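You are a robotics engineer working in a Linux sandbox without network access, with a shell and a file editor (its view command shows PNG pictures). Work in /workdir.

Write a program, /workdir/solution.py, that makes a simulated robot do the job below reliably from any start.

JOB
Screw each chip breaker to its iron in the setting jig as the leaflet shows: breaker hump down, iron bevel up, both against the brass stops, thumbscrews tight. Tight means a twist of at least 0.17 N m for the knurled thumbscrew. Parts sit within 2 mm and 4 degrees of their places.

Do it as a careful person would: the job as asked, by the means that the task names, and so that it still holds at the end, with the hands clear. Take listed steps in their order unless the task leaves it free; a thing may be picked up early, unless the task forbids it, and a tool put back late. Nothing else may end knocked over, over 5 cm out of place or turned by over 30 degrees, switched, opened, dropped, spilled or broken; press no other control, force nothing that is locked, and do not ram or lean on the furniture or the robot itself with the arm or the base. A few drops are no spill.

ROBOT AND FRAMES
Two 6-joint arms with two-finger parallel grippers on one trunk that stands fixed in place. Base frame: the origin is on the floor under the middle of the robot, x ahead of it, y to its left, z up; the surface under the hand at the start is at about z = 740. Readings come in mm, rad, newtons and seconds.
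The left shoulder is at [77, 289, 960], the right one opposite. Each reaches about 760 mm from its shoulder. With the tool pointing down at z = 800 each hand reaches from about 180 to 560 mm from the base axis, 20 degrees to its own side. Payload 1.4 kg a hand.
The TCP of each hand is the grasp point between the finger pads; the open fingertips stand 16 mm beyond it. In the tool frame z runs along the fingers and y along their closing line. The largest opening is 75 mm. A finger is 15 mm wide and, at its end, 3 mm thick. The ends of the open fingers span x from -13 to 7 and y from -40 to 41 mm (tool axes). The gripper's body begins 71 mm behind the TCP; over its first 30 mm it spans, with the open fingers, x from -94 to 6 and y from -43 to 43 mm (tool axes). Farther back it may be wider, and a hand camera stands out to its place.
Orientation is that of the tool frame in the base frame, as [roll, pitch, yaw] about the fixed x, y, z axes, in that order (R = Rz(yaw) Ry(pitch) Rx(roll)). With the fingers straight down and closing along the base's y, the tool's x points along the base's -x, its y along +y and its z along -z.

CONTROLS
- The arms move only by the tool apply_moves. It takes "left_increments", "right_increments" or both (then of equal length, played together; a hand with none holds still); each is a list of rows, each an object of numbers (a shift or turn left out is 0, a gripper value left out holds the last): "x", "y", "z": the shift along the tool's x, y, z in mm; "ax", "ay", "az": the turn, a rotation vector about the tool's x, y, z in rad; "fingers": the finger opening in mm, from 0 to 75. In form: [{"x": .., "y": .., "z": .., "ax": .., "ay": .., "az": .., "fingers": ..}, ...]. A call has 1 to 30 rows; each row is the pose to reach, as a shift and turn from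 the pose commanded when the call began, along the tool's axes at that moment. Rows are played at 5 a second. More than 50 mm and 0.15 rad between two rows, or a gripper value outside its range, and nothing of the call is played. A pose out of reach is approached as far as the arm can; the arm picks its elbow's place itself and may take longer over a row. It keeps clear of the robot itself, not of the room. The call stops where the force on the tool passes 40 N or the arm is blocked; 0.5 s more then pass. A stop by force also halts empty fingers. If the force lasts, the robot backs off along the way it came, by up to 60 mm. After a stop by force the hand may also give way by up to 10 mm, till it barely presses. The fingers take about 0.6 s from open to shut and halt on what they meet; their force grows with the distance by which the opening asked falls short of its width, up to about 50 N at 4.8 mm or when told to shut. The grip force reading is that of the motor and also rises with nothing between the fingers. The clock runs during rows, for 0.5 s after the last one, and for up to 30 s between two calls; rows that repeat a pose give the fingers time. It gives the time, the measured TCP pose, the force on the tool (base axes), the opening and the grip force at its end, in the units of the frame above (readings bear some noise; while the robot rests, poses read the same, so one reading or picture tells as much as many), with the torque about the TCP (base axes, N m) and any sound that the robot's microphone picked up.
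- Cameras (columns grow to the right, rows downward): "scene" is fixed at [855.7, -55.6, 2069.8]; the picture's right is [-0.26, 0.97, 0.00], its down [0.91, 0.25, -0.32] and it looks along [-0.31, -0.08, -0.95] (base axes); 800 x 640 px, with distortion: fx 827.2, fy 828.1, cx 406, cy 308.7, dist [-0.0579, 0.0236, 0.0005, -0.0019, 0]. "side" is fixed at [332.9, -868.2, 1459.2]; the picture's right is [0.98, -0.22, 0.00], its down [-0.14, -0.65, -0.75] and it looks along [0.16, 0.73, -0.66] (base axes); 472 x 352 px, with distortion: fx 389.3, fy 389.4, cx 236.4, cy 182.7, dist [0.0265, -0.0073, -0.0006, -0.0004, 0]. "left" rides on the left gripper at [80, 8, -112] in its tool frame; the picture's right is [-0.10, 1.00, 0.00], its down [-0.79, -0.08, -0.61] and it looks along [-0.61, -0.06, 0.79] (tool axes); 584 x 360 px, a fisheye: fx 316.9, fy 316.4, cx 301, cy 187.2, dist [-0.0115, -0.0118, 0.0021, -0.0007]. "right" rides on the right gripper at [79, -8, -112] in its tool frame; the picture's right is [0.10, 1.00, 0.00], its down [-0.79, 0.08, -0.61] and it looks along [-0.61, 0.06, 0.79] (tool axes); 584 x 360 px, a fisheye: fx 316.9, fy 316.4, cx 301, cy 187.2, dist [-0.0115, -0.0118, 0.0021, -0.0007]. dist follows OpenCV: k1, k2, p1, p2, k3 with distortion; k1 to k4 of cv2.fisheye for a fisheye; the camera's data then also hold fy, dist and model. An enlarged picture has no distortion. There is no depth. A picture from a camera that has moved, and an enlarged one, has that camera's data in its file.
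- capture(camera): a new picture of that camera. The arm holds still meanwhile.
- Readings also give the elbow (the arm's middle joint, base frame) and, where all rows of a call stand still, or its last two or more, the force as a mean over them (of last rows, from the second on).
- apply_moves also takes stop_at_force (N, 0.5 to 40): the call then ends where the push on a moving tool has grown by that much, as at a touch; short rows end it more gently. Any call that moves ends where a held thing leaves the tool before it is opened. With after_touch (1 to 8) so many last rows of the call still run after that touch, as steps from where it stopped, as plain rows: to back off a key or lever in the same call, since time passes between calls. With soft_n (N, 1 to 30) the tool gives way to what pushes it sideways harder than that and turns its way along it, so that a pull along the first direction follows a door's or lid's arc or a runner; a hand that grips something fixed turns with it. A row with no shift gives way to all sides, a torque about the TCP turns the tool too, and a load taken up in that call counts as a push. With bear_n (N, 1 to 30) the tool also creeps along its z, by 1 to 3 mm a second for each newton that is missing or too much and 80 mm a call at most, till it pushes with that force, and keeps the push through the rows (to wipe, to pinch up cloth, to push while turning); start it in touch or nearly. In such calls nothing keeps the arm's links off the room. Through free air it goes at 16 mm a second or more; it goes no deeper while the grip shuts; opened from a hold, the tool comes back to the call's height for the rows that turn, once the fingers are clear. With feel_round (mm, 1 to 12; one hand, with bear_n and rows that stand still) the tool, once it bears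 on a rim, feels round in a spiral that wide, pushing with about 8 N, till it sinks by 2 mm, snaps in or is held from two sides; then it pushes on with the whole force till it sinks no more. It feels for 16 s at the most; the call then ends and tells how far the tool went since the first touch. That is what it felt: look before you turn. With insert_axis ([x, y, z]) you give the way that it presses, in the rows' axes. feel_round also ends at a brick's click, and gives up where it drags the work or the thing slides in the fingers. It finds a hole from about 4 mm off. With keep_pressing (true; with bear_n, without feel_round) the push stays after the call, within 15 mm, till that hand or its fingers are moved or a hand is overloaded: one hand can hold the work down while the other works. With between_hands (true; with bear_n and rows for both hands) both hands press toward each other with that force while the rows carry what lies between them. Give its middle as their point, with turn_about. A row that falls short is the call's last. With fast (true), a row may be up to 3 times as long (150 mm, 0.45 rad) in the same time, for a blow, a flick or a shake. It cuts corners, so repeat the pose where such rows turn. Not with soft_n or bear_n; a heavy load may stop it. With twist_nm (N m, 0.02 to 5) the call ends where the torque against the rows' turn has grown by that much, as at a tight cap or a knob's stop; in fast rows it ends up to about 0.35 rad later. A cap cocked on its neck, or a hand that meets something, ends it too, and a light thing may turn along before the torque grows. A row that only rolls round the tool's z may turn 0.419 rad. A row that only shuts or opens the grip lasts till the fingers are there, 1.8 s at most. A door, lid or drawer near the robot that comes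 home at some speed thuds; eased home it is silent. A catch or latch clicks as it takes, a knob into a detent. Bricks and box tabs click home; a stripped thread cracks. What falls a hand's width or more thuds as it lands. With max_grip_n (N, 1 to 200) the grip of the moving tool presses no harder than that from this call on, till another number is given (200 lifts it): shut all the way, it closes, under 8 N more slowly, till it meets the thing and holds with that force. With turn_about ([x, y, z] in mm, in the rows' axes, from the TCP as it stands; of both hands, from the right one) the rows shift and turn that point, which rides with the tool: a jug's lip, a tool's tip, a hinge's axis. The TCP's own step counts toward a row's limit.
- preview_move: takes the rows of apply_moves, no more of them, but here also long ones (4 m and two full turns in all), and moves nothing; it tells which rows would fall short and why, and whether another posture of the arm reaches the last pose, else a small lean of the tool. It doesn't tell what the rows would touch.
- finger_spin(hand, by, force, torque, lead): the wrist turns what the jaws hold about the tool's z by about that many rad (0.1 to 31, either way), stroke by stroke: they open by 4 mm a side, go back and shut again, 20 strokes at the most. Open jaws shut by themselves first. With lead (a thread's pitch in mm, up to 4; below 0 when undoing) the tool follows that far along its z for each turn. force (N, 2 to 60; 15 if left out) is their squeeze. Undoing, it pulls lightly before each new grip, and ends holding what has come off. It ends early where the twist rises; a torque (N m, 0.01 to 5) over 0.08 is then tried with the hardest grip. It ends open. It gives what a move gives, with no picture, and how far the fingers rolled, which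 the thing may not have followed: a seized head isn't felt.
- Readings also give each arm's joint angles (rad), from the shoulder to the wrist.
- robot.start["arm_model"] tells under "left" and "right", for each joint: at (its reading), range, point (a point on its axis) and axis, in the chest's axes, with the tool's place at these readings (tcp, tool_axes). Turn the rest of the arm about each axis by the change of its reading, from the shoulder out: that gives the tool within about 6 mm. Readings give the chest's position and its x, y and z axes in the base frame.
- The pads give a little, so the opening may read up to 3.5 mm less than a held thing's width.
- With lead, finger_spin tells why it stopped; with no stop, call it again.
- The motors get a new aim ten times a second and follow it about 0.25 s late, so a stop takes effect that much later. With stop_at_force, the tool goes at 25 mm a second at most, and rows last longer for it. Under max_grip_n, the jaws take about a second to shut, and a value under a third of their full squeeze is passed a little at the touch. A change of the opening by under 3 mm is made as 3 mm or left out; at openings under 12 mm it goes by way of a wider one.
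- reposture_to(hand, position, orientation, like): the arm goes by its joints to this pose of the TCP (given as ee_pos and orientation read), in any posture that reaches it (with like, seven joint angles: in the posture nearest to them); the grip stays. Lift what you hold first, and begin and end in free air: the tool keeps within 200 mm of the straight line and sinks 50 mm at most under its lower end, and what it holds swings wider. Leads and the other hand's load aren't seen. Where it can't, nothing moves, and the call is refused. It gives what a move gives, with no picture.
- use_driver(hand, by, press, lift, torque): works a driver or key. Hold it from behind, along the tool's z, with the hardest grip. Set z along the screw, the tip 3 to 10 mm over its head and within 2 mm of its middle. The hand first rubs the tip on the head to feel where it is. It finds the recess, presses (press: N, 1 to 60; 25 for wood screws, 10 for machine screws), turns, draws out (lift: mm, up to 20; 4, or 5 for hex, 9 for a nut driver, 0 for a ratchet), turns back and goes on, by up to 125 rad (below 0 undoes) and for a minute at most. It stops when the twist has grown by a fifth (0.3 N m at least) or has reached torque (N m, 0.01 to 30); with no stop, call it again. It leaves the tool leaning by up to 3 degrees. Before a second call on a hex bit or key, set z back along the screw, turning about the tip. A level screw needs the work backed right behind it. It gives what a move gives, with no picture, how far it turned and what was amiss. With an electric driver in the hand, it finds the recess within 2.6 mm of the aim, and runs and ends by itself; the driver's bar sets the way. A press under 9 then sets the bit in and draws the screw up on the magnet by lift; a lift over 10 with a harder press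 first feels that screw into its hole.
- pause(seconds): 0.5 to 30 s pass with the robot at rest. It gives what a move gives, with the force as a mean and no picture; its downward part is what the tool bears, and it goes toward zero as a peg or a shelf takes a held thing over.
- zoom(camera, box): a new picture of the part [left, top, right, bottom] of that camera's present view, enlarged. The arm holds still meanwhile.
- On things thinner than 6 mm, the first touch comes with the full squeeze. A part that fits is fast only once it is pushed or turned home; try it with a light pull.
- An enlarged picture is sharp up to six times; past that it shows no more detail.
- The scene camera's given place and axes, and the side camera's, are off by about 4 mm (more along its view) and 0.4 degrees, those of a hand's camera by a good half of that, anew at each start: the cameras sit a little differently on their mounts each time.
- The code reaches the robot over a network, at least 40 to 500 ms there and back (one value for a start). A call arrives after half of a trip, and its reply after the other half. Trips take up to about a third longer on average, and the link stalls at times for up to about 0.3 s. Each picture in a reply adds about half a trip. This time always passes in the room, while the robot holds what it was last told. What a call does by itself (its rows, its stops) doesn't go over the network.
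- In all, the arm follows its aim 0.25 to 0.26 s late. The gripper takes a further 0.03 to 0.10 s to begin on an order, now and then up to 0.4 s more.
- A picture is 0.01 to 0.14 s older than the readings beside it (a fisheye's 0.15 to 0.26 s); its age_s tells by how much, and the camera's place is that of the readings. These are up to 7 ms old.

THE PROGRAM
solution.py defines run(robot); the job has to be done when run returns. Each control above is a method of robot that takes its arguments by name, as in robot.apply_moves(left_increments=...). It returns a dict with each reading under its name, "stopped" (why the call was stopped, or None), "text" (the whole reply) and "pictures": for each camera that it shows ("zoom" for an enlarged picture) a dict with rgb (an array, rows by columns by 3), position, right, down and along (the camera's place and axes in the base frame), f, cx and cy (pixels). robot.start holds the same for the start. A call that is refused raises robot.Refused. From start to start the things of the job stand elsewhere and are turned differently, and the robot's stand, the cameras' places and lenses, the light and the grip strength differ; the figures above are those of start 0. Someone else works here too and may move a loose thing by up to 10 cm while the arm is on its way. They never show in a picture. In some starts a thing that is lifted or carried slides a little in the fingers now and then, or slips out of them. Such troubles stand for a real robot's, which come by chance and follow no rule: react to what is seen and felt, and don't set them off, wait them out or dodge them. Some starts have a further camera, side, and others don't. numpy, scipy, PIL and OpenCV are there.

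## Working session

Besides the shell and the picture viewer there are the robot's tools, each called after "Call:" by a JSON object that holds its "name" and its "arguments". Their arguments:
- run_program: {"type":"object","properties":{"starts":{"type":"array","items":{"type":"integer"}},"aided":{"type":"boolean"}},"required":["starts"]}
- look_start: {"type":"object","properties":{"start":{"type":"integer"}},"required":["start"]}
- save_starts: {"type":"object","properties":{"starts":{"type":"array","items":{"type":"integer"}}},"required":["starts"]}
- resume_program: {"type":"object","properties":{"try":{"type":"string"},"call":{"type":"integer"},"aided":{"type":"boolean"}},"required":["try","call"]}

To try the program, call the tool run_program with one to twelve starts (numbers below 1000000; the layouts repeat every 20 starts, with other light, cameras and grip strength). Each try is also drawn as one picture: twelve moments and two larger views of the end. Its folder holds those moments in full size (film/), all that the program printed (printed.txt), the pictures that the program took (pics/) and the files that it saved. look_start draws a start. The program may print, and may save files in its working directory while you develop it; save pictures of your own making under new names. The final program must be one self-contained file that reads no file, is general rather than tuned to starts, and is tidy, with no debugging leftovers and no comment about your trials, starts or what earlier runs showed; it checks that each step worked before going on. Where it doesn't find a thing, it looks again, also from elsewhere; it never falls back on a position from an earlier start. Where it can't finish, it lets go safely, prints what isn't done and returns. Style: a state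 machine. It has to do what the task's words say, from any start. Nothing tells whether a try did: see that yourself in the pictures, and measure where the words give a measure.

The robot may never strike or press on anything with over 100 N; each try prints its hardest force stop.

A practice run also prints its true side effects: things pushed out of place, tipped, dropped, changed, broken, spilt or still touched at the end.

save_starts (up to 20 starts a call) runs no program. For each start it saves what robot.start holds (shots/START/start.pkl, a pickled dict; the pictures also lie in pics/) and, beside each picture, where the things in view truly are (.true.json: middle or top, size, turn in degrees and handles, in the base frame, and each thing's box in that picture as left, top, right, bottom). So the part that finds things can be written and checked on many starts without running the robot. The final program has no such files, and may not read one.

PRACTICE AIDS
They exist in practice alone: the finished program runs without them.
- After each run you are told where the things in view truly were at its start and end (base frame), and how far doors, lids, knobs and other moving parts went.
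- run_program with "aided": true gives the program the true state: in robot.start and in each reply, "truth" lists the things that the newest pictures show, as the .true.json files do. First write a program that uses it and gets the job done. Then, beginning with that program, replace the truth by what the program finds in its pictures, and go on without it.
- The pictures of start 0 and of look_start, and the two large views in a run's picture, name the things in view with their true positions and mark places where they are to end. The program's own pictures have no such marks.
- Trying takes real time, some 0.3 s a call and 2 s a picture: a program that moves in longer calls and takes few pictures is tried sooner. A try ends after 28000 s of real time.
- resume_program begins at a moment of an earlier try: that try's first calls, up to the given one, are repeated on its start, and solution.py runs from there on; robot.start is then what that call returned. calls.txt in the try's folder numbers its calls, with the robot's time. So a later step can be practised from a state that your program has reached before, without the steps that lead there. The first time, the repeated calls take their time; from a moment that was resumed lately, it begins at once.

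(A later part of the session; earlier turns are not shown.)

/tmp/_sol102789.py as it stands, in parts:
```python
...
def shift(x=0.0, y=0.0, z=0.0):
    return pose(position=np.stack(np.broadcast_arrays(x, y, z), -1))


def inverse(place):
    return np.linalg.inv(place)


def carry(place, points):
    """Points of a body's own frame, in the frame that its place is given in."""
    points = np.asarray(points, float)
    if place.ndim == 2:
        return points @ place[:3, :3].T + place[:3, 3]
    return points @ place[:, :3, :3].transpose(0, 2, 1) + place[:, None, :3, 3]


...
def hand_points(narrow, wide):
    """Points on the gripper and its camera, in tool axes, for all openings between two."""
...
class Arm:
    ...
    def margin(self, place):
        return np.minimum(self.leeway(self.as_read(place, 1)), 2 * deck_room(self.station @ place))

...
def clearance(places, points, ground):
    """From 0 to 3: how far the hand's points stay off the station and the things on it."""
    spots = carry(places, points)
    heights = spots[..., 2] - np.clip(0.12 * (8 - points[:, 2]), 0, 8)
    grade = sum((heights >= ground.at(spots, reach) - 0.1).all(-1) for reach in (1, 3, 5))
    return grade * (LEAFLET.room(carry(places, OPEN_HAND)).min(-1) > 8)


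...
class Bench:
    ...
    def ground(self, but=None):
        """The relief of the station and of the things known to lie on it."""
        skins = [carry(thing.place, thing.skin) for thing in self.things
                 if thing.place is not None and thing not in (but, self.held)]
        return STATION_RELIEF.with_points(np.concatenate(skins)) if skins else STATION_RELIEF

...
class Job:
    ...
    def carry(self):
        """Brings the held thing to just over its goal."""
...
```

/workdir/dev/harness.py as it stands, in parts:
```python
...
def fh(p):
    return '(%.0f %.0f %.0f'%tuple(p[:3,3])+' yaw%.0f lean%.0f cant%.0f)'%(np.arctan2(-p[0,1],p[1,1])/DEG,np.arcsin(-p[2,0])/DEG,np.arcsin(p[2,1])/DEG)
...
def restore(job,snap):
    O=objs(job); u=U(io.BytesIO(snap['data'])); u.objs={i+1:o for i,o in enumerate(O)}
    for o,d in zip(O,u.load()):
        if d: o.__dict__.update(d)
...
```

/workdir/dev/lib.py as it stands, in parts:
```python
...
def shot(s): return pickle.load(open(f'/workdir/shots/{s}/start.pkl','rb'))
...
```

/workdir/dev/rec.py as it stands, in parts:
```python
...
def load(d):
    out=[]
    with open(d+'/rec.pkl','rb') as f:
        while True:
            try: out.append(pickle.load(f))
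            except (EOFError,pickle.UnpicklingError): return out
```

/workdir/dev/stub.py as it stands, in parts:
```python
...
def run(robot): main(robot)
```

```bash
cd /workdir/dev; ./lg 053_start202 190 330 | grep -v "wide I"; echo; W=150 ./lg 053_start219 150 255 | grep -v "wide I"
```

```text
[190 304]   measure narrow B (-58.8 79.7 26.5 y0.0 t0.0@-48) r0.82 d [ 0.6 -0.3 -0. ] [0. 0. 0.] true(-59 80 24 y360 t0 top26)
[190 304]   measure medium B (-59.3 0.0 26.5 y-0.1 t0.0@153) r0.91 d [ 0.1  0.  -0. ] [-0.  -0.  -0.1] true(-59 0 24 y360 t0 top26)
[190 304]   measure wide B (-59.1 -88.2 26.5 y0.0 t0.0@156) r0.92 d [ 0.3 -0.2 -0. ] [-0. -0.  0.] true(-59 -88 24 y360 t0 top26)
[190 304] APPROACH medium I r c3.2 (-205 -302 26 yaw90 lean20 cant0) -> (-84.9 0.0 29.5 y0.0 t0.0@0) grasp
[194 317]   sighting medium I near (-204.8 -270.2 19.1 y90.1 t0.1@76) r1.00 true(-205 -270 17 y90 t0 top19)
[194 317] GRASP medium I r c3.2 (-205 -303 26 yaw90 lean20 cant0) -> (-84.9 0.0 29.5 y0.0 t0.0@0) grasp
[197 320]   sighting medium I near (-204.8 -270.4 19.2 y90.1 t0.1@75) r1.00 true(-205 -270 17 y90 t0 top19)
[203 329]   grip 50.3
[206 332]   measure medium I (-204.2 -270.8 43.2 y90.2 t0.7@46) r0.97 d [ 0.  -1.4  0.8] [-0.3  0.3  0.1] true(-204 -270 40 y90 t0 top42)
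[206 332] CARRY
[211 340]   measure medium I (-85.7 0.1 51.3 y-0.1 t0.0@52) r0.76 d [-0.7 -0.   0.1] [-0.1  0.3 -0. ] true(-85 0 50 y360 t0 top52)
[211 340]   measure medium I (-86.0 0.1 51.5 y-0.1 t0.1@32) r0.76 d [-1.  -0.   0.3] [-0.1  0.4  0. ] true(-85 0 50 y360 t0 top52)
[214 345]   measure medium I (-90.5 36.8 59.4 y0.2 t0.4@160) r0.70 d [-0.2 -0.   0.3] [-0.  -0.1 -0. ] true(-90 37 58 y0 t1 top60)
[214 345]   measure medium I (-90.7 36.8 59.5 y0.2 t0.4@156) r0.70 d [-0.4 -0.1  0.4] [-0.1 -0.  -0. ] true(-90 37 58 y0 t1 top60)
[220 351]   measure medium I (-90.1 35.5 47.6 y0.0 t0.2@-2) r0.72 d [-0.1  0.1 -0.1] [-0.1  0.2  0.1] true(-89 36 47 y0 t0 top48)
[220 351]   measure medium I (-90.2 35.5 47.6 y0.0 t0.2@1) r0.72 d [-0.2  0.1 -0.1] [-0.1  0.2  0.1] true(-89 36 47 y0 t0 top48)
[220 351] SET_DOWN
[228 362]   sighting medium I near (-90.8 35.5 34.4 y-0.3 t8.1@-111) r0.86 true(-89 36 32 y360 t3 top38)
[240 380]   grip 56.4
[243 383] CARRY
[254 397] SET_DOWN
[262 410] APPROACH medium I r c7.4 (-81 34 49 yaw0 lean13 cant8) -> (-84.9 0.0 29.5 y0.0 t0.0@0) grasp
[265 424]   sighting medium I near (-89.8 35.5 34.6 y0.0 t8.7@-107) r0.81 true(-89 36 32 y360 t3 top38)
[265 424] GRASP medium I r c7.4 (-80 33 49 yaw0 lean13 cant8) -> (-84.9 0.0 29.5 y0.0 t0.0@0) grasp
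[268 427]   sighting medium I near (-90.1 35.5 34.4 y-0.0 t8.1@-111) r0.79 true(-89 36 32 y360 t3 top38)
[275 437]   grip 19.4
[275 437] TROUBLE grasp the medium iron isn't in the fingers: they are 19.4 mm apart
[275 437] PRINT grasp: the medium iron isn't in the fingers: they are 19.4 mm apart
[275 437] RECOVER
[277 440] SEARCH
[280 447]   sighting medium I near (-89.8 48.5 34.6 y2.3 t8.2@-107) r0.77 true(-89 49 32 y3 t3 top38)
[280 447] APPROACH medium I r c7.8 (-76 47 49 yaw3 lean13 cant8) -> (-84.9 0.0 29.5 y0.0 t0.0@0) grasp
[283 465]   sighting medium I near (-87.9 48.2 36.9 y3.1 t0.2@159) r0.81 true(-89 49 32 y3 t3 top38)
[286 468]   sighting medium I near (-90.1 48.5 33.9 y2.6 t3.5@177) r0.83 true(-89 49 32 y3 t3 top38)
[289 477]   sighting medium I near (-88.2 48.5 36.9 y2.7 t0.2@174) r0.83 true(-89 49 32 y3 t3 top38)
[289 477] GRASP medium I r c5.9 (-78 49 47 yaw3 lean10 cant-0) -> (-150.0 80.0 37.1 y0.0 t0.0@0) grasp
[292 480]   sighting medium I near (-89.6 48.6 33.3 y2.6 t3.7@-177) r0.77 true(-89 49 32 y3 t3 top38)
[298 489]   grip 50.3
[301 492]   measure medium I (-90.5 46.9 54.5 y2.5 t2.6@-177) r0.79 d [-1.3 -0.1 -0.9] [0.1 0.8 0. ] true(-90 47 54 y2 t3 top60)
[301 492] CARRY
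[304 495]   measure medium I (-152.5 80.8 60.0 y0.6 t0.9@156) r0.85 d [-0.  -0.   0.6] [-0.1 -1.  -0.1] true(-152 81 59 y1 t1 top61)
[310 502]   measure medium I (-150.4 79.5 47.4 y-0.2 t0.4@86) r0.90 d [-0.1 -0.   0.1] [-0.2  0.1 -0. ] true(-150 79 46 y360 t0 top48)
[310 502] SET_DOWN
[318 512]   sighting medium I near (-150.4 80.7 36.2 y0.1 t3.6@-4) r0.91 true(-150 81 35 y0 t3 top41)
[318 512] APPROACH medium I r c1.7 (-184 81 46 yaw0 lean6 cant0) -> (-84.9 0.0 29.5 y0.0 t0.0@0) grasp
[321 520]   sighting medium I near (-150.2 80.7 36.2 y0.1 t3.5@-5) r0.93 true(-150 81 35 y0 t3 top41)
[321 520] GRASP medium I r c1.7 (-183 81 46 yaw0 lean7 cant0) -> (-84.9 0.0 29.5 y0.0 t0.0@0) grasp
[324 523]   sighting medium I near (-150.2 80.7 36.3 y0.1 t3.4@-3) r0.90 true(-150 81 35 y0 t3 top41)

[150 291]   measure narrow B (-59.3 79.5 26.5 y-0.1 t0.0@8) r0.91 d [ 0.1 -0.5 -0. ] [-0.   0.  -0.1] true(-59 80 24 y360 t0 top26)
[150 291]   measure medium B (-59.3 0.4 26.5 y-0.1 t0.0@0) r0.93 d [ 0.1  0.4 -0. ] [-0.   0.  -0.1] true(-59 0 24 y360 t0 top26)
[150 291]   measure wide B (-59.4 -87.6 26.5 y-0.0 t0.0@-173) r0.89 d [ 0.   0.4 -0. ] [ 0. -0. -0.] true(-59 -88 24 y360 t0 top26)
[150 291] APPROACH medium I r c3.3 (-205 -302 26 yaw90 lean20 cant-0) -> (-84.9 0.0 29.5 y0.0 t0.0@0) grasp
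[154 306]   sighting medium I near (-204.9 -270.2 19.2 y90.0 t0.1@70) r0.95 true(-205 -270 17 y90 t0 top19)
[154 306] GRASP medium I r c3.3 (-205 -303 27 yaw90 lean20 cant0) -> (-84.9 0.0 29.5 y0.0 t0.0@0) grasp
[157 310]   sighting medium I near (-204.7 -270.6 19.3 y90.1 t0.2@75) r0.98 true(-205 -270 17 y90 t0 top19)
[162 319]   grip 50.5
[165 323]   measure medium I (-203.7 -272.1 44.3 y89.7 t0.9@81) r0.96 d [ 0.3 -1.3  0.8] [-0.5  0.2 -0.4] true(-204 -271 41 y90 t0 top42)
[165 323] CARRY
[170 332]   measure medium I (-85.7 -0.3 51.6 y-0.1 t0.6@-30) r0.69 d [-0.7  0.1 -0.2] [0.1 0.6 0.1] true(-85 0 51 y360 t0 top53)
[170 332]   measure medium I (-86.1 -0.3 51.7 y-0.1 t0.7@-22) r0.69 d [-1.1  0.1 -0.1] [0.  0.7 0.1] true(-85 0 51 y360 t0 top53)
[173 337]   measure medium I (-90.4 35.7 60.2 y0.3 t0.7@169) r0.61 d [-0.1 -0.1  0.7] [ 0.  -0.5 -0.1] true(-90 36 59 y0 t1 top61)
[173 337]   measure medium I (-90.8 35.7 60.5 y0.3 t0.6@163) r0.61 d [-0.4 -0.1  1. ] [-0.  -0.4 -0.1] true(-90 36 59 y0 t1 top61)
[179 345]   measure medium I (-90.7 34.8 45.7 y-0.2 t0.1@19) r0.75 d [-0.2  0.  -0. ] [-0.1  0.2  0. ] true(-90 35 44 y360 t0 top46)
[179 345]   measure medium I (-90.8 34.8 45.7 y-0.2 t0.1@25) r0.75 d [-0.3  0.   0. ] [-0.1  0.2  0. ] true(-90 35 44 y360 t0 top46)
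[179 345] SET_DOWN
[187 358]   sighting medium I near (-91.5 34.1 34.4 y-0.3 t8.1@-110) r0.77 true(-90 35 32 y360 t3 top38)
[202 384]   grip 56.4
[205 388] CARRY
[216 405] SET_DOWN
[224 420] APPROACH medium I r c7.4 (-82 32 49 yaw0 lean13 cant8) -> (-84.9 0.0 29.5 y0.0 t0.0@0) grasp
[228 435]   sighting medium I near (-90.1 34.2 34.4 y-0.1 t8.0@-110) r0.75 true(-90 35 32 y360 t3 top38)
[228 435] GRASP medium I r c7.4 (-81 32 49 yaw0 lean13 cant7) -> (-84.9 0.0 29.5 y0.0 t0.0@0) grasp
[231 439]   sighting medium I near (-90.6 34.1 34.4 y-0.0 t8.1@-110) r0.73 true(-90 35 32 y360 t3 top38)
[238 451]   grip 19.2
[238 451] TROUBLE grasp the medium iron isn't in the fingers: they are 19.2 mm apart
[238 451] PRINT grasp: the medium iron isn't in the fingers: they are 19.2 mm apart
[238 451] RECOVER
[240 455] SEARCH
[243 462]   sighting medium I near (-88.7 46.7 34.6 y1.8 t8.2@-107) r0.70 true(-88 48 32 y2 t3 top39)
[243 462] APPROACH medium I r c7.5 (-79 45 49 yaw2 lean13 cant8) -> (-84.9 0.0 29.5 y0.0 t0.0@0) grasp
[246 480]   sighting medium I near (-86.1 47.1 37.0 y2.5 t0.2@160) r0.81 true(-88 48 32 y2 t3 top39)
[249 484]   sighting medium I near (-89.1 47.4 33.8 y2.1 t3.1@-174) r0.79 true(-88 48 32 y2 t3 top39)
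[252 494]   sighting medium I near (-89.5 47.3 37.1 y2.2 t0.6@178) r0.76 true(-88 48 32 y2 t3 top39)
[252 494] GRASP medium I r c4.6 (-121 46 47 yaw2 lean1 cant-0) -> (-84.9 0.0 29.5 y0.0 t0.0@0) grasp
[255 498]   sighting medium I near (-89.4 47.3 37.1 y2.1 t0.6@178) r0.73 true(-88 48 32 y2 t3 top39)
```

```bash
cd /workdir/dev; W=140 ./lg 053_start214 160 350 | grep -v "wide I\|PRINT\|RECOVER\|CARRY\|measure" | cut -d' ' -f1,3-; echo; W=140 ./lg 053_start218 270 430 | grep -v "PRINT\|RECOVER\|CARRY\|measure" | cut -d' ' -f1,3-
```

```text
[160   sighting medium I near (-204.9 -270.1 19.1 y90.1 t0.1@81) r0.94 true(-205 -270 17 y90 t0 top19)
[160 GRASP medium I r c3.0 (-205 -303 27 yaw90 lean20 cant0) -> (-84.9 0.0 29.5 y0.0 t0.0@0) grasp
[163   sighting medium I near (-205.1 -270.3 19.2 y90.0 t0.1@85) r0.96 true(-205 -270 17 y90 t0 top19)
[169   grip 50.4
[185 SET_DOWN
[193   sighting medium I near (-90.4 34.7 34.5 y-0.2 t8.1@-111) r0.82 true(-89 35 32 y360 t3 top38)
[208   grip 56.6
[222 SET_DOWN
[230 APPROACH medium I r c7.4 (-81 33 49 yaw0 lean13 cant8) -> (-84.9 0.0 29.5 y0.0 t0.0@0) grasp
[233   sighting medium I near (-89.3 34.9 36.9 y-179.7 t0.1@143) r0.80 true(-89 35 32 y360 t3 top38)
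[238   sighting medium I near (-89.9 35.1 34.6 y-0.1 t8.1@-110) r0.82 true(-89 35 32 y360 t3 top38)
[243   sighting medium I near (-89.3 34.8 34.5 y-0.1 t8.2@-109) r0.73 true(-89 35 32 y360 t3 top38)
[243 GRASP medium I r c7.4 (-80 33 49 yaw0 lean13 cant8) -> (-84.9 0.0 29.5 y0.0 t0.0@0) grasp
[246   sighting medium I near (-88.9 34.8 36.8 y-179.7 t0.2@150) r0.77 true(-89 35 32 y360 t3 top38)
[246 TROUBLE grasp the medium iron has moved
[248 APPROACH medium I l c5.0 (-75 35 45 yaw0 lean10 cant-0) -> (-150.0 65.0 37.1 y45.0 t0.0@0) grasp
[253   sighting medium I near (-89.2 35.4 36.9 y179.8 t0.1@-159) r0.78 true(-89 35 32 y360 t3 top38)
[253 GRASP medium I l c5.0 (-75 35 45 yaw-0 lean10 cant0) -> (-150.0 65.0 37.1 y45.0 t0.0@0) grasp
[256   sighting medium I near (-89.7 35.0 34.6 y-0.1 t8.1@-111) r0.85 true(-89 35 32 y360 t3 top38)
[256 TROUBLE grasp the medium iron has moved
[258 APPROACH medium I r c8.0 (-76 33 49 yaw0 lean13 cant8) -> (-84.9 0.0 29.5 y0.0 t0.0@0) grasp
[263   sighting medium I near (-88.9 34.8 34.4 y-0.1 t8.1@-109) r0.78 true(-89 35 32 y360 t3 top38)
[263 GRASP medium I r c8.0 (-75 33 49 yaw0 lean13 cant8) -> (-84.9 0.0 29.5 y0.0 t0.0@0) grasp
[266   sighting medium I near (-88.8 34.9 36.8 y-179.7 t0.2@146) r0.79 true(-89 35 32 y360 t3 top38)
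[266 TROUBLE grasp the medium iron has moved
[268 APPROACH medium I l c5.7 (-73 35 44 yaw0 lean20 cant-0) -> (-150.0 65.0 37.1 y45.0 t0.0@0) grasp
[274   sighting medium I near (-88.8 35.4 36.8 y179.7 t0.1@-161) r0.80 true(-89 35 32 y360 t3 top38)
[274 GRASP medium I l c5.7 (-73 35 44 yaw-0 lean20 cant0) -> (-150.0 65.0 37.1 y45.0 t0.0@0) grasp
[277   sighting medium I near (-91.3 35.3 33.0 y179.9 t3.2@-176) r0.79 true(-89 35 32 y360 t3 top38)
[280   sighting medium I near (-90.1 34.9 34.5 y-0.1 t7.9@-112) r0.78 true(-89 35 32 y360 t3 top38)
[280 TROUBLE grasp the medium iron has moved
[282 APPROACH medium I r c8.1 (-81 33 49 yaw0 lean13 cant7) -> (-84.9 0.0 29.5 y0.0 t0.0@0) grasp
[287   sighting medium I near (-89.2 34.9 36.9 y-179.8 t0.1@149) r0.76 true(-89 35 32 y360 t3 top38)
[287 GRASP medium I r c5.7 (-71 35 45 yaw0 lean10 cant-0) -> (-150.0 -10.0 37.1 y-135.0 t0.0@0) grasp
[290   sighting medium I near (-88.9 35.1 36.8 y-179.8 t0.1@167) r0.77 true(-89 35 32 y360 t3 top38)
[295   grip 50.4
[304 SET_DOWN
[312   sighting medium I near (-152.8 -12.6 36.1 y44.9 t4.6@-62) r0.90 true(-149 -9 34 y45 t3 top40)
[312 APPROACH medium I r c5.8 (-142 -3 44 yaw45 lean11 cant4) -> (-150.0 80.0 37.1 y0.0 t0.0@0) grasp
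[315   sighting medium I near (-153.3 -13.2 36.1 y44.8 t4.5@-62) r0.89 true(-149 -9 34 y45 t3 top40)
[315 GRASP medium I r c5.8 (-143 -4 44 yaw45 lean11 cant4) -> (-150.0 80.0 37.1 y0.0 t0.0@0) grasp
[318   sighting medium I near (-150.5 -10.1 36.9 y45.0 t0.6@36) r0.88 true(-149 -9 34 y45 t3 top40)
[321   sighting medium I near (-149.5 -9.2 35.4 y45.0 t3.8@-11) r0.90 true(-149 -9 34 y45 t3 top40)
[328   grip 50.4
[337 SET_DOWN
[345   sighting medium I near (-154.7 80.1 37.0 y-0.1 t0.4@-1) r0.86 true(-149 80 35 y0 t3 top41)
[345 APPROACH medium I r c1.9 (-196 80 45 yaw-0 lean10 cant0) -> (-84.9 0.0 29.5 y0.0 t0.0@0) grasp
[348   sighting medium I near (-149.9 80.1 36.4 y-0.0 t3.5@-1) r0.87 true(-149 80 35 y0 t3 top41)
[348 GRASP medium I r c2.0 (-186 80 46 yaw-0 lean17 cant0) -> (-84.9 0.0 29.5 y0.0 t0.0@0) grasp

[270   sighting narrow I near (-69.0 -268.8 19.0 y90.9 t0.1@117) r0.86 true(-69 -269 17 y91 t0 top19)
[270 APPROACH narrow I r c5.3 (-69 -263 27 yaw-89 lean10 cant0) -> (-240.0 -235.0 19.0 y-90.0 t0.0@0) grasp
[273   sighting narrow I near (-69.4 -268.9 19.0 y90.7 t0.1@-91) r1.00 true(-69 -269 17 y91 t0 top19)
[273 GRASP narrow I r c5.3 (-69 -263 27 yaw-89 lean10 cant0) -> (-240.0 -235.0 19.0 y-90.0 t0.0@0) grasp
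[276   sighting narrow I near (-69.6 -268.8 19.0 y90.7 t0.1@-94) r1.00 true(-69 -269 17 y91 t0 top19)
[283   grip 40.3
[298 SET_DOWN
[306   sighting narrow I near (-240.5 -234.1 19.0 y-89.8 t0.1@84) r1.00 true(-240 -234 17 y270 t0 top19)
[306 APPROACH narrow I r c2.3 (-241 -186 26 yaw-90 lean20 cant-0) -> (-79.4 80.0 29.5 y0.0 t0.0@0) grasp
[310   sighting narrow I near (-243.2 -233.4 19.1 y-89.8 t0.0@118) r0.94 true(-240 -234 17 y270 t0 top19)
[310 GRASP narrow I r c2.3 (-243 -185 26 yaw-90 lean20 cant0) -> (-79.4 80.0 29.5 y0.0 t0.0@0) grasp
[313   sighting narrow I near (-245.0 -235.9 16.9 y-91.3 t27.6@175) r0.41 true(-240 -234 17 y270 t0 top19)
[313   sighting narrow I any (-245.2 -236.9 17.1 y-91.2 t28.0@175) r0.43 true(-240 -234 17 y270 t0 top19)
[313 TROUBLE grasp the narrow iron has moved
[315 SEARCH
[318   sighting narrow I near (-239.9 -234.5 16.9 y-90.5 t27.6@175) r0.96 true(-240 -234 17 y270 t0 top19)
[318 APPROACH narrow I r c16.0 (-247 -240 30 yaw91 lean7 cant-28) -> (-240.0 -235.0 19.0 y-90.0 t0.0@0) grasp
[321   sighting narrow I near (-240.6 -233.9 19.0 y-89.9 t0.1@102) r1.00 true(-240 -234 17 y270 t0 top19)
[321 GRASP narrow I r c16.0 (-241 -240 33 yaw90 lean10 cant-0) -> (-240.0 -235.0 19.0 y-90.0 t0.0@0) grasp
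[324   sighting narrow I near (-240.4 -234.1 19.0 y-89.8 t0.1@84) r1.00 true(-240 -234 17 y270 t0 top19)
[331   grip 39.9
[343 SET_DOWN
[351   sighting narrow I near (-239.4 -236.0 19.0 y-90.0 t0.1@86) r1.00 true(-239 -236 17 y270 t0 top19)
[351 APPROACH narrow I r c2.4 (-239 -191 26 yaw-90 lean20 cant-0) -> (-79.4 80.0 29.5 y0.0 t0.0@0) grasp
[355   sighting narrow I near (-242.8 -235.2 19.1 y-90.1 t0.0@131) r0.92 true(-239 -236 17 y270 t0 top19)
[355 GRASP narrow I r c2.6 (-243 -191 26 yaw-90 lean20 cant0) -> (-79.4 80.0 29.5 y0.0 t0.0@0) grasp
[358   sighting narrow I near (-243.5 -237.4 19.2 y89.8 t0.1@110) r0.71 true(-239 -236 17 y270 t0 top19)
[358 TROUBLE grasp the narrow iron has moved
[360 APPROACH narrow I r c2.9 (-244 -283 27 yaw90 lean10 cant-0) -> (-79.4 80.0 29.5 y0.0 t0.0@0) grasp
[364   sighting narrow I near (-240.1 -241.1 24.7 y-90.3 t17.1@170) r0.41 true(-239 -236 17 y270 t0 top19)
[364   sighting narrow I any (-239.8 -235.6 19.1 y-90.1 t0.1@85) r0.99 true(-239 -236 17 y270 t0 top19)
[368   sighting narrow I near (-243.2 -235.1 19.1 y-90.1 t0.0@127) r0.94 true(-239 -236 17 y270 t0 top19)
[368 GRASP narrow I r c2.8 (-243 -191 26 yaw-90 lean20 cant0) -> (-79.4 80.0 29.5 y0.0 t0.0@0) grasp
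[371   sighting narrow I near (-244.0 -233.2 16.9 y89.3 t26.3@175) r0.49 true(-239 -236 17 y270 t0 top19)
[371   sighting narrow I any (-244.7 -238.4 17.0 y-91.5 t27.7@175) r0.47 true(-239 -236 17 y270 t0 top19)
[371 TROUBLE grasp the narrow iron has moved
[373 SEARCH
[376   sighting narrow I near (-239.1 -236.2 17.0 y-90.8 t27.9@175) r0.97 true(-239 -236 17 y270 t0 top19)
[376 APPROACH narrow I r c16.2 (-245 -237 29 yaw-90 lean2 cant28) -> (-270.0 -55.0 16.8 y45.0 t0.0@0) grasp
[379   sighting narrow I near (-241.9 -235.8 19.0 y-90.3 t0.0@-151) r0.90 true(-239 -236 17 y270 t0 top19)
[382   sighting narrow I near (-243.0 -235.1 19.0 y-90.2 t0.1@-101) r0.96 true(-239 -236 17 y270 t0 top19)
[382 GRASP narrow I r c2.8 (-243 -193 27 yaw-90 lean10 cant0) -> (-79.4 80.0 29.5 y0.0 t0.0@0) grasp
[385   sighting narrow I near (-244.2 -236.6 17.1 y-91.4 t27.8@175) r0.51 true(-239 -236 17 y270 t0 top19)
[385   sighting narrow I any (-244.2 -236.7 17.1 y-91.4 t27.7@175) r0.52 true(-239 -236 17 y270 t0 top19)
[385 TROUBLE grasp the narrow iron has moved
[387 SEARCH
[390   sighting narrow I near (-239.1 -236.3 17.0 y-90.8 t27.9@175) r0.97 true(-239 -236 17 y270 t0 top19)
[390 APPROACH narrow I r c16.0 (-246 -242 30 yaw90 lean7 cant-28) -> (-105.0 -235.0 19.0 y90.0 t0.0@0) grasp
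[393   sighting narrow I near (-239.6 -235.7 19.0 y-90.2 t0.1@106) r0.99 true(-239 -236 17 y270 t0 top19)
[393 GRASP narrow I r c16.0 (-240 -241 33 yaw90 lean10 cant-0) -> (-105.0 -235.0 19.0 y90.0 t0.0@0) grasp
[396   sighting narrow I near (-239.6 -235.9 19.0 y-90.1 t0.1@83) r1.00 true(-239 -236 17 y270 t0 top19)
[402   grip 39.9
[415 SET_DOWN
[423   sighting narrow I near (-103.7 -234.6 19.0 y90.1 t0.1@-93) r0.99 true(-103 -235 17 y90 t0 top19)
[423 APPROACH narrow I r c3.0 (-104 -276 27 yaw90 lean10 cant-0) -> (-79.4 80.0 29.5 y0.0 t0.0@0) grasp
[427   sighting narrow I near (-104.8 -234.8 19.0 y90.2 t0.1@85) r1.00 true(-103 -235 17 y90 t0 top19)
[427 GRASP narrow I r c3.0 (-105 -277 27 yaw90 lean10 cant0) -> (-79.4 80.0 29.5 y0.0 t0.0@0) grasp
[430   sighting narrow I near (-105.2 -234.7 19.1 y90.2 t0.1@84) r0.97 true(-103 -235 17 y90 t0 top19)
```

```bash
cd /workdir/dev; cat > t43.py <<'EOF'
from harness import *
class Dummy:
    Refused=Exception
    def __init__(s,st): s.start=st
def job_at(run,n,state=None):
    s0=int(run.split('start')[1]); job=Job(Dummy(shot(s0%20)))
    snap=[d for m,k,d in load('/workdir/runs/'+run) if k=='snap' and m==n and state in(None,d['state'])][-1]; restore(job,snap); return job
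if __name__=='__main__':
  for run,n in(('053_start202',220),('053_start219',179),('053_start214',185)):
    job=job_at(run,n); B=job.bench; t=B.held; arm=job.move.arm
    g=B.ground(); pts=hand_points(t.width,t.opening)
    for dx in(0,-1,-2,-4):
        h=shift(x=dx,z=2)@t.seat@inverse(B.in_hand); sp=carry(h,pts); ht=sp[:,2]-np.clip(0.12*(8-pts[:,2]),0,8)
        bad=ht<g.at(sp,1)-0.1
        print(run,dx,fh(h),'grade',clearance(h[None],pts,g),'margin',arm.margin(h[None]).round(1),arm.margin(shift(z=HOVER)@h[None]).round(1),pts[bad].round(0).tolist()[:2],sp[bad].round(0).tolist()[:2])
EOF
python3 t43.py
```

```text
053_start202 0 (-115 0 37 yaw-0 lean21 cant-0) grade [0] margin [122.7] [116.8] [[-5.0, -26.0, 16.0]] [[-105.0, -25.0, 24.0]]
053_start202 -1 (-116 0 37 yaw-0 lean21 cant-0) grade [1] margin [123.5] [117.7] [] []
053_start202 -2 (-117 0 37 yaw-0 lean21 cant-0) grade [1] margin [124.4] [118.5] [] []
053_start202 -4 (-119 0 37 yaw-0 lean21 cant-0) grade [1] margin [126.] [120.1] [] []
053_start219 0 (-115 0 37 yaw1 lean21 cant-0) grade [0] margin [113.5] [107.8] [[-12.0, 26.0, 8.0], [-12.0, 31.0, 8.0]] [[-101.0, 26.0, 34.0], [-101.0, 31.0, 34.0]]
053_start219 -1 (-116 0 37 yaw1 lean21 cant-0) grade [0] margin [114.4] [108.6] [[-12.0, -31.0, 8.0]] [[-101.0, -31.0, 34.0]]
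053_start219 -2 (-117 0 37 yaw1 lean21 cant-0) grade [1] margin [115.2] [109.5] [] []
053_start219 -4 (-119 0 37 yaw1 lean21 cant-0) grade [1] margin [116.9] [111.2] [] []
053_start214 0 (-115 -0 38 yaw-0 lean21 cant0) grade [0] margin [133.4] [127.4] [[-5.0, -26.0, 16.0]] [[-105.0, -25.0, 24.0]]
053_start214 -1 (-116 -0 38 yaw-0 lean21 cant0) grade [1] margin [134.1] [128.1] [] []
053_start214 -2 (-117 -0 38 yaw-0 lean21 cant0) grade [1] margin [134.8] [128.8] [] []
053_start214 -4 (-119 -0 38 yaw-0 lean21 cant0) grade [1] margin [136.2] [130.2] [] []
```

```bash
cd /workdir/dev; grep -h "GRASP [a-z]* [BI] " ../runs/04[4-9]_*/log.txt ../runs/05*/log.txt | sed 's/.*GRASP \([a-z]* [BI]\) \(.\).*-> (\([^ ]* [^ ]* [^ ]* [^ ]*\).*/\1 \3/' | grep -v " 26.5 y0.0\| 29.5 y0.0" | sort | uniq -c | sort -rn | awk '{printf "%s| ", $0} NR%3==0 {print ""}' | tr -s ' '; echo; cat mock.py | head -70
```

```text
 13 narrow I -240.0 -235.0 19.0 y90.0| 5 narrow I -150.0 -235.0 19.0 y90.0| 3 narrow I -75.0 -235.0 19.0 y90.0| 
 3 narrow I -240.0 -280.0 19.0 y-90.0| 3 narrow I -105.0 -235.0 19.0 y90.0| 2 wide B -150.0 80.0 37.1 y0.0| 
 2 narrow I -270.0 -40.0 16.8 y0.0| 2 narrow I -240.0 -235.0 19.0 y-90.0| 2 narrow I -210.0 -250.0 19.0 y90.0| 
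 2 medium I -240.0 -280.0 19.0 y-90.0| 2 medium I -150.0 80.0 37.1 y0.0| 2 medium I -150.0 65.0 37.1 y45.0| 
 2 medium I -135.0 -235.0 19.0 y90.0| 2 medium B -150.0 80.0 37.1 y0.0| 1 wide B -225.0 215.0 19.0 y45.0| 
 1 narrow I -240.0 215.0 19.0 y90.0| 1 narrow I -195.0 -235.0 19.0 y-90.0| 1 narrow I -165.0 -235.0 19.0 y90.0| 
 1 narrow I -105.0 -235.0 19.0 y-90.0| 1 medium I -240.0 -235.0 19.0 y90.0| 1 medium I -150.0 -10.0 37.1 y-135.0| 
 1 medium I -135.0 50.0 37.1 y-45.0| 1 medium I -135.0 -40.0 37.1 y-45.0| 1 medium B -270.0 -40.0 16.8 y90.0| 

# offline smoke test: ideal robot and ideal perception, with random drops
from harness import *
import harness
s=int(sys.argv[1]); DROP=float(sys.argv[2]) if len(sys.argv)>2 else 0; rng=np.random.default_rng(s); J=Jof(s); ST=pose(position=J)
os.makedirs(f'/workdir/runs/m_start{s}',exist_ok=True); os.chdir(f'/workdir/runs/m_start{s}'); cv2.imwrite=lambda *a: None
class Fake:
    class Refused(Exception): pass
    def __init__(f):
        f.start=shot(s%20); f.t=0; f.held=None; f.open={'left':75.,'right':75.}; f.turn={}
        f.p={h:pose(Rotation.from_euler('xyz',f.start[h+'_orientation']).as_matrix(),f.start[h+'_ee_pos']) for h in f.open}
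    def reply(f,stop=None):
        r=dict(stopped=stop,text='',time_s=f.t)
        for h,p in f.p.items(): r.update({h+'_ee_pos':p[:3,3],h+'_orientation':Rotation.from_matrix(p[:3,:3]).as_euler('xyz'),h+'_grip_width':f.open[h],h+'_force':[0,0,0],h+'_wrist_torque':[0,0,.5 if f.held and f.turn.get(f.held[1],0)>3.05 else 0]})
        return r
    def pause(f,seconds): f.t+=seconds; return f.reply()
    def capture(f,camera): return dict(f.reply(),pictures={camera:dict(f.start['pictures'][camera])})
    def zoom(f,camera,box): return dict(f.reply(),pictures={'zoom':dict(f.start['pictures'][camera])})
    def rest(f,t):
        g=STATION_RELIEF.with_points(np.concatenate([carry(T[x],x.skin) for x in T if x is not t])); p=T[t]
        if isinstance(t,Plate): T[t]=t.seat if apart(p,t.seat)[0]<7 else t.resting(p,g); return
        for b in BAYS:
            if apart(B.hole(b),p)[0]<5 and p[2,2]>.98: T[t]=B.hole(b)@shift(z=-min(3,f.turn.get(t,0))); return
        tilt=np.arccos(p[2,2].clip(-1,1))/DEG; new=0 if tilt<10 else 44 if tilt<69 else 90 if tilt<117 else 180
        T[t]=p=pose(turn_about(Z,np.arctan2(p[1,2],p[0,2]))@turn_about(Y,new*DEG),p[:3,3]); p[2,3]=t.resting_heights(p,g)
    def apply_moves(f,left_increments=None,right_increments=None,twist_nm=None,**k):
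        h='left' if left_increments else 'right'; rows=left_increments or right_increments; assert 0<len(rows)<=30; p0=f.p[h]; f.t+=.2*len(rows)+.7
        for r in rows:
            last=f.p[h]; f.p[h]=p0@pose(turn([r['ax'],r['ay'],r['az']]),[r['x'],r['y'],r['z']]); d=apart(last,f.p[h]); assert d[0]<50 and d[1]<.15,d
            hand=inverse(ST)@f.p[h]; tip=carry(hand,[1,0,16])
            if 'fingers' in r:
                assert 0<=r['fingers']<=75
                if f.held and r['fingers']>0 and f.held[0]==h: t=f.held[1]; f.held=None; f.rest(t)
                f.open[h]=r['fingers']
                if r['fingers']==0:
                    t=min(T,key=lambda t:t.body.room(carry(inverse(T[t]),tip-3*hand[:3,2])))
                    if t.body.room(carry(inverse(T[t]),tip))<9: f.held=(h,t,inverse(hand)@T[t]); f.open[h]=t.width
            if f.held and f.held[0]==h:
                t=f.held[1]
                if JOB.move.how=='turn': f.turn[t]=f.turn.get(t,0)+d[1]/6.283
                else:
                    T[t]=hand@f.held[2]
                    if d[0]>8 and rng.random()<DROP:
                        f.held=None; f.open[h]=0.; T[t]=moved(T[t],rng.normal(size=6)*(8,8,0,*([.1]*3 if isinstance(t,Plate) else [1]*3))); f.rest(t); return f.reply('the held thing left the tool')
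            elif JOB.move and JOB.move.how=='drag' and tip[2]<T[JOB.move.thing][2,3]: T[JOB.move.thing]=shift(x=.85*(f.p[h]-last)[0,3])@T[JOB.move.thing]
        return f.reply()
def seen(t,view,near,far=12):
    if isinstance(t,Plate): return Sighting(T[t].copy(),.9) if near is None or apart(near,T[t])[0]<far else Sighting(near,.1)
    x=min(B.screws,key=lambda x:apart(T[x],near)[0]); return Sighting(T[x].copy(),.85 if apart(T[x],near)[0]<far else .1)
REAL='real' in sys.argv
def both(cls,name,fake):
    real=getattr(cls,name); calls=[0]
    def g(self,*a,**k):
        calls[0]+=1
        if calls[0]%25==1 and sys._getframe(2).f_code.co_name!='sighting':
            try: r=real(self,*a,**k); name=='spots' and list(r)
            except Trouble: pass
        return fake(self,*a,**k)
    setattr(cls,name,g)
both(Thing,'measure',lambda t,v,p,sp:seen(t,v,p)); both(Screw,'measure',lambda t,v,p,sp:seen(t,v,p))
both(Plate,'sighting',lambda t,v,g,near=None:seen(t,v,near)); both(Screw,'sighting',lambda t,v,g,near,*a:seen(t,v,near))
both(Screw,'spots',lambda t,v,g:[T[x][:3,3] for x in B.screws if not any(y is not t and y.place is not None and apart(y.place,T[x])[0]<12 for y in B.screws)])
View.frames=lambda v,p,border=6: np.ones(np.shape(p)[:-1],bool)
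lib.match_station=lambda *a: Fit(np.zeros(6),np.eye(6)*1e4,100,.9); View.wood_colour=lambda v: np.array([180.,140,90]); lib.station_guesses=lambda p:[ST]
def patch(job,R):
    global T,B,JOB; JOB=job; B=job.bench; T={}; tr=shot_truth(s%20)
    for p in B.breakers+B.irons: T[p]=truth_plate(p,tr,J); T[p][2,3]=19
    for t,x in zip(B.screws,[x for x in tr if 'thumbscrew' in x['name']]):
        T[t]=p=pose(turn_about(Z,rng.uniform(0,6.3))@turn_about(Y,x['tilt']*DEG),x['centre']-J); p[2,3]=t.resting_heights(p,STATION_RELIEF)
def truth_plate(P,truth,J):
    t=[t for t in truth if t['name']==P.name.replace(' iron',' plane iron')][0]; c=np.array(t['centre'])-J; return pose(turn_about(Z,(t['yaw']+180)*DEG),(c[0],c[1],19))
```

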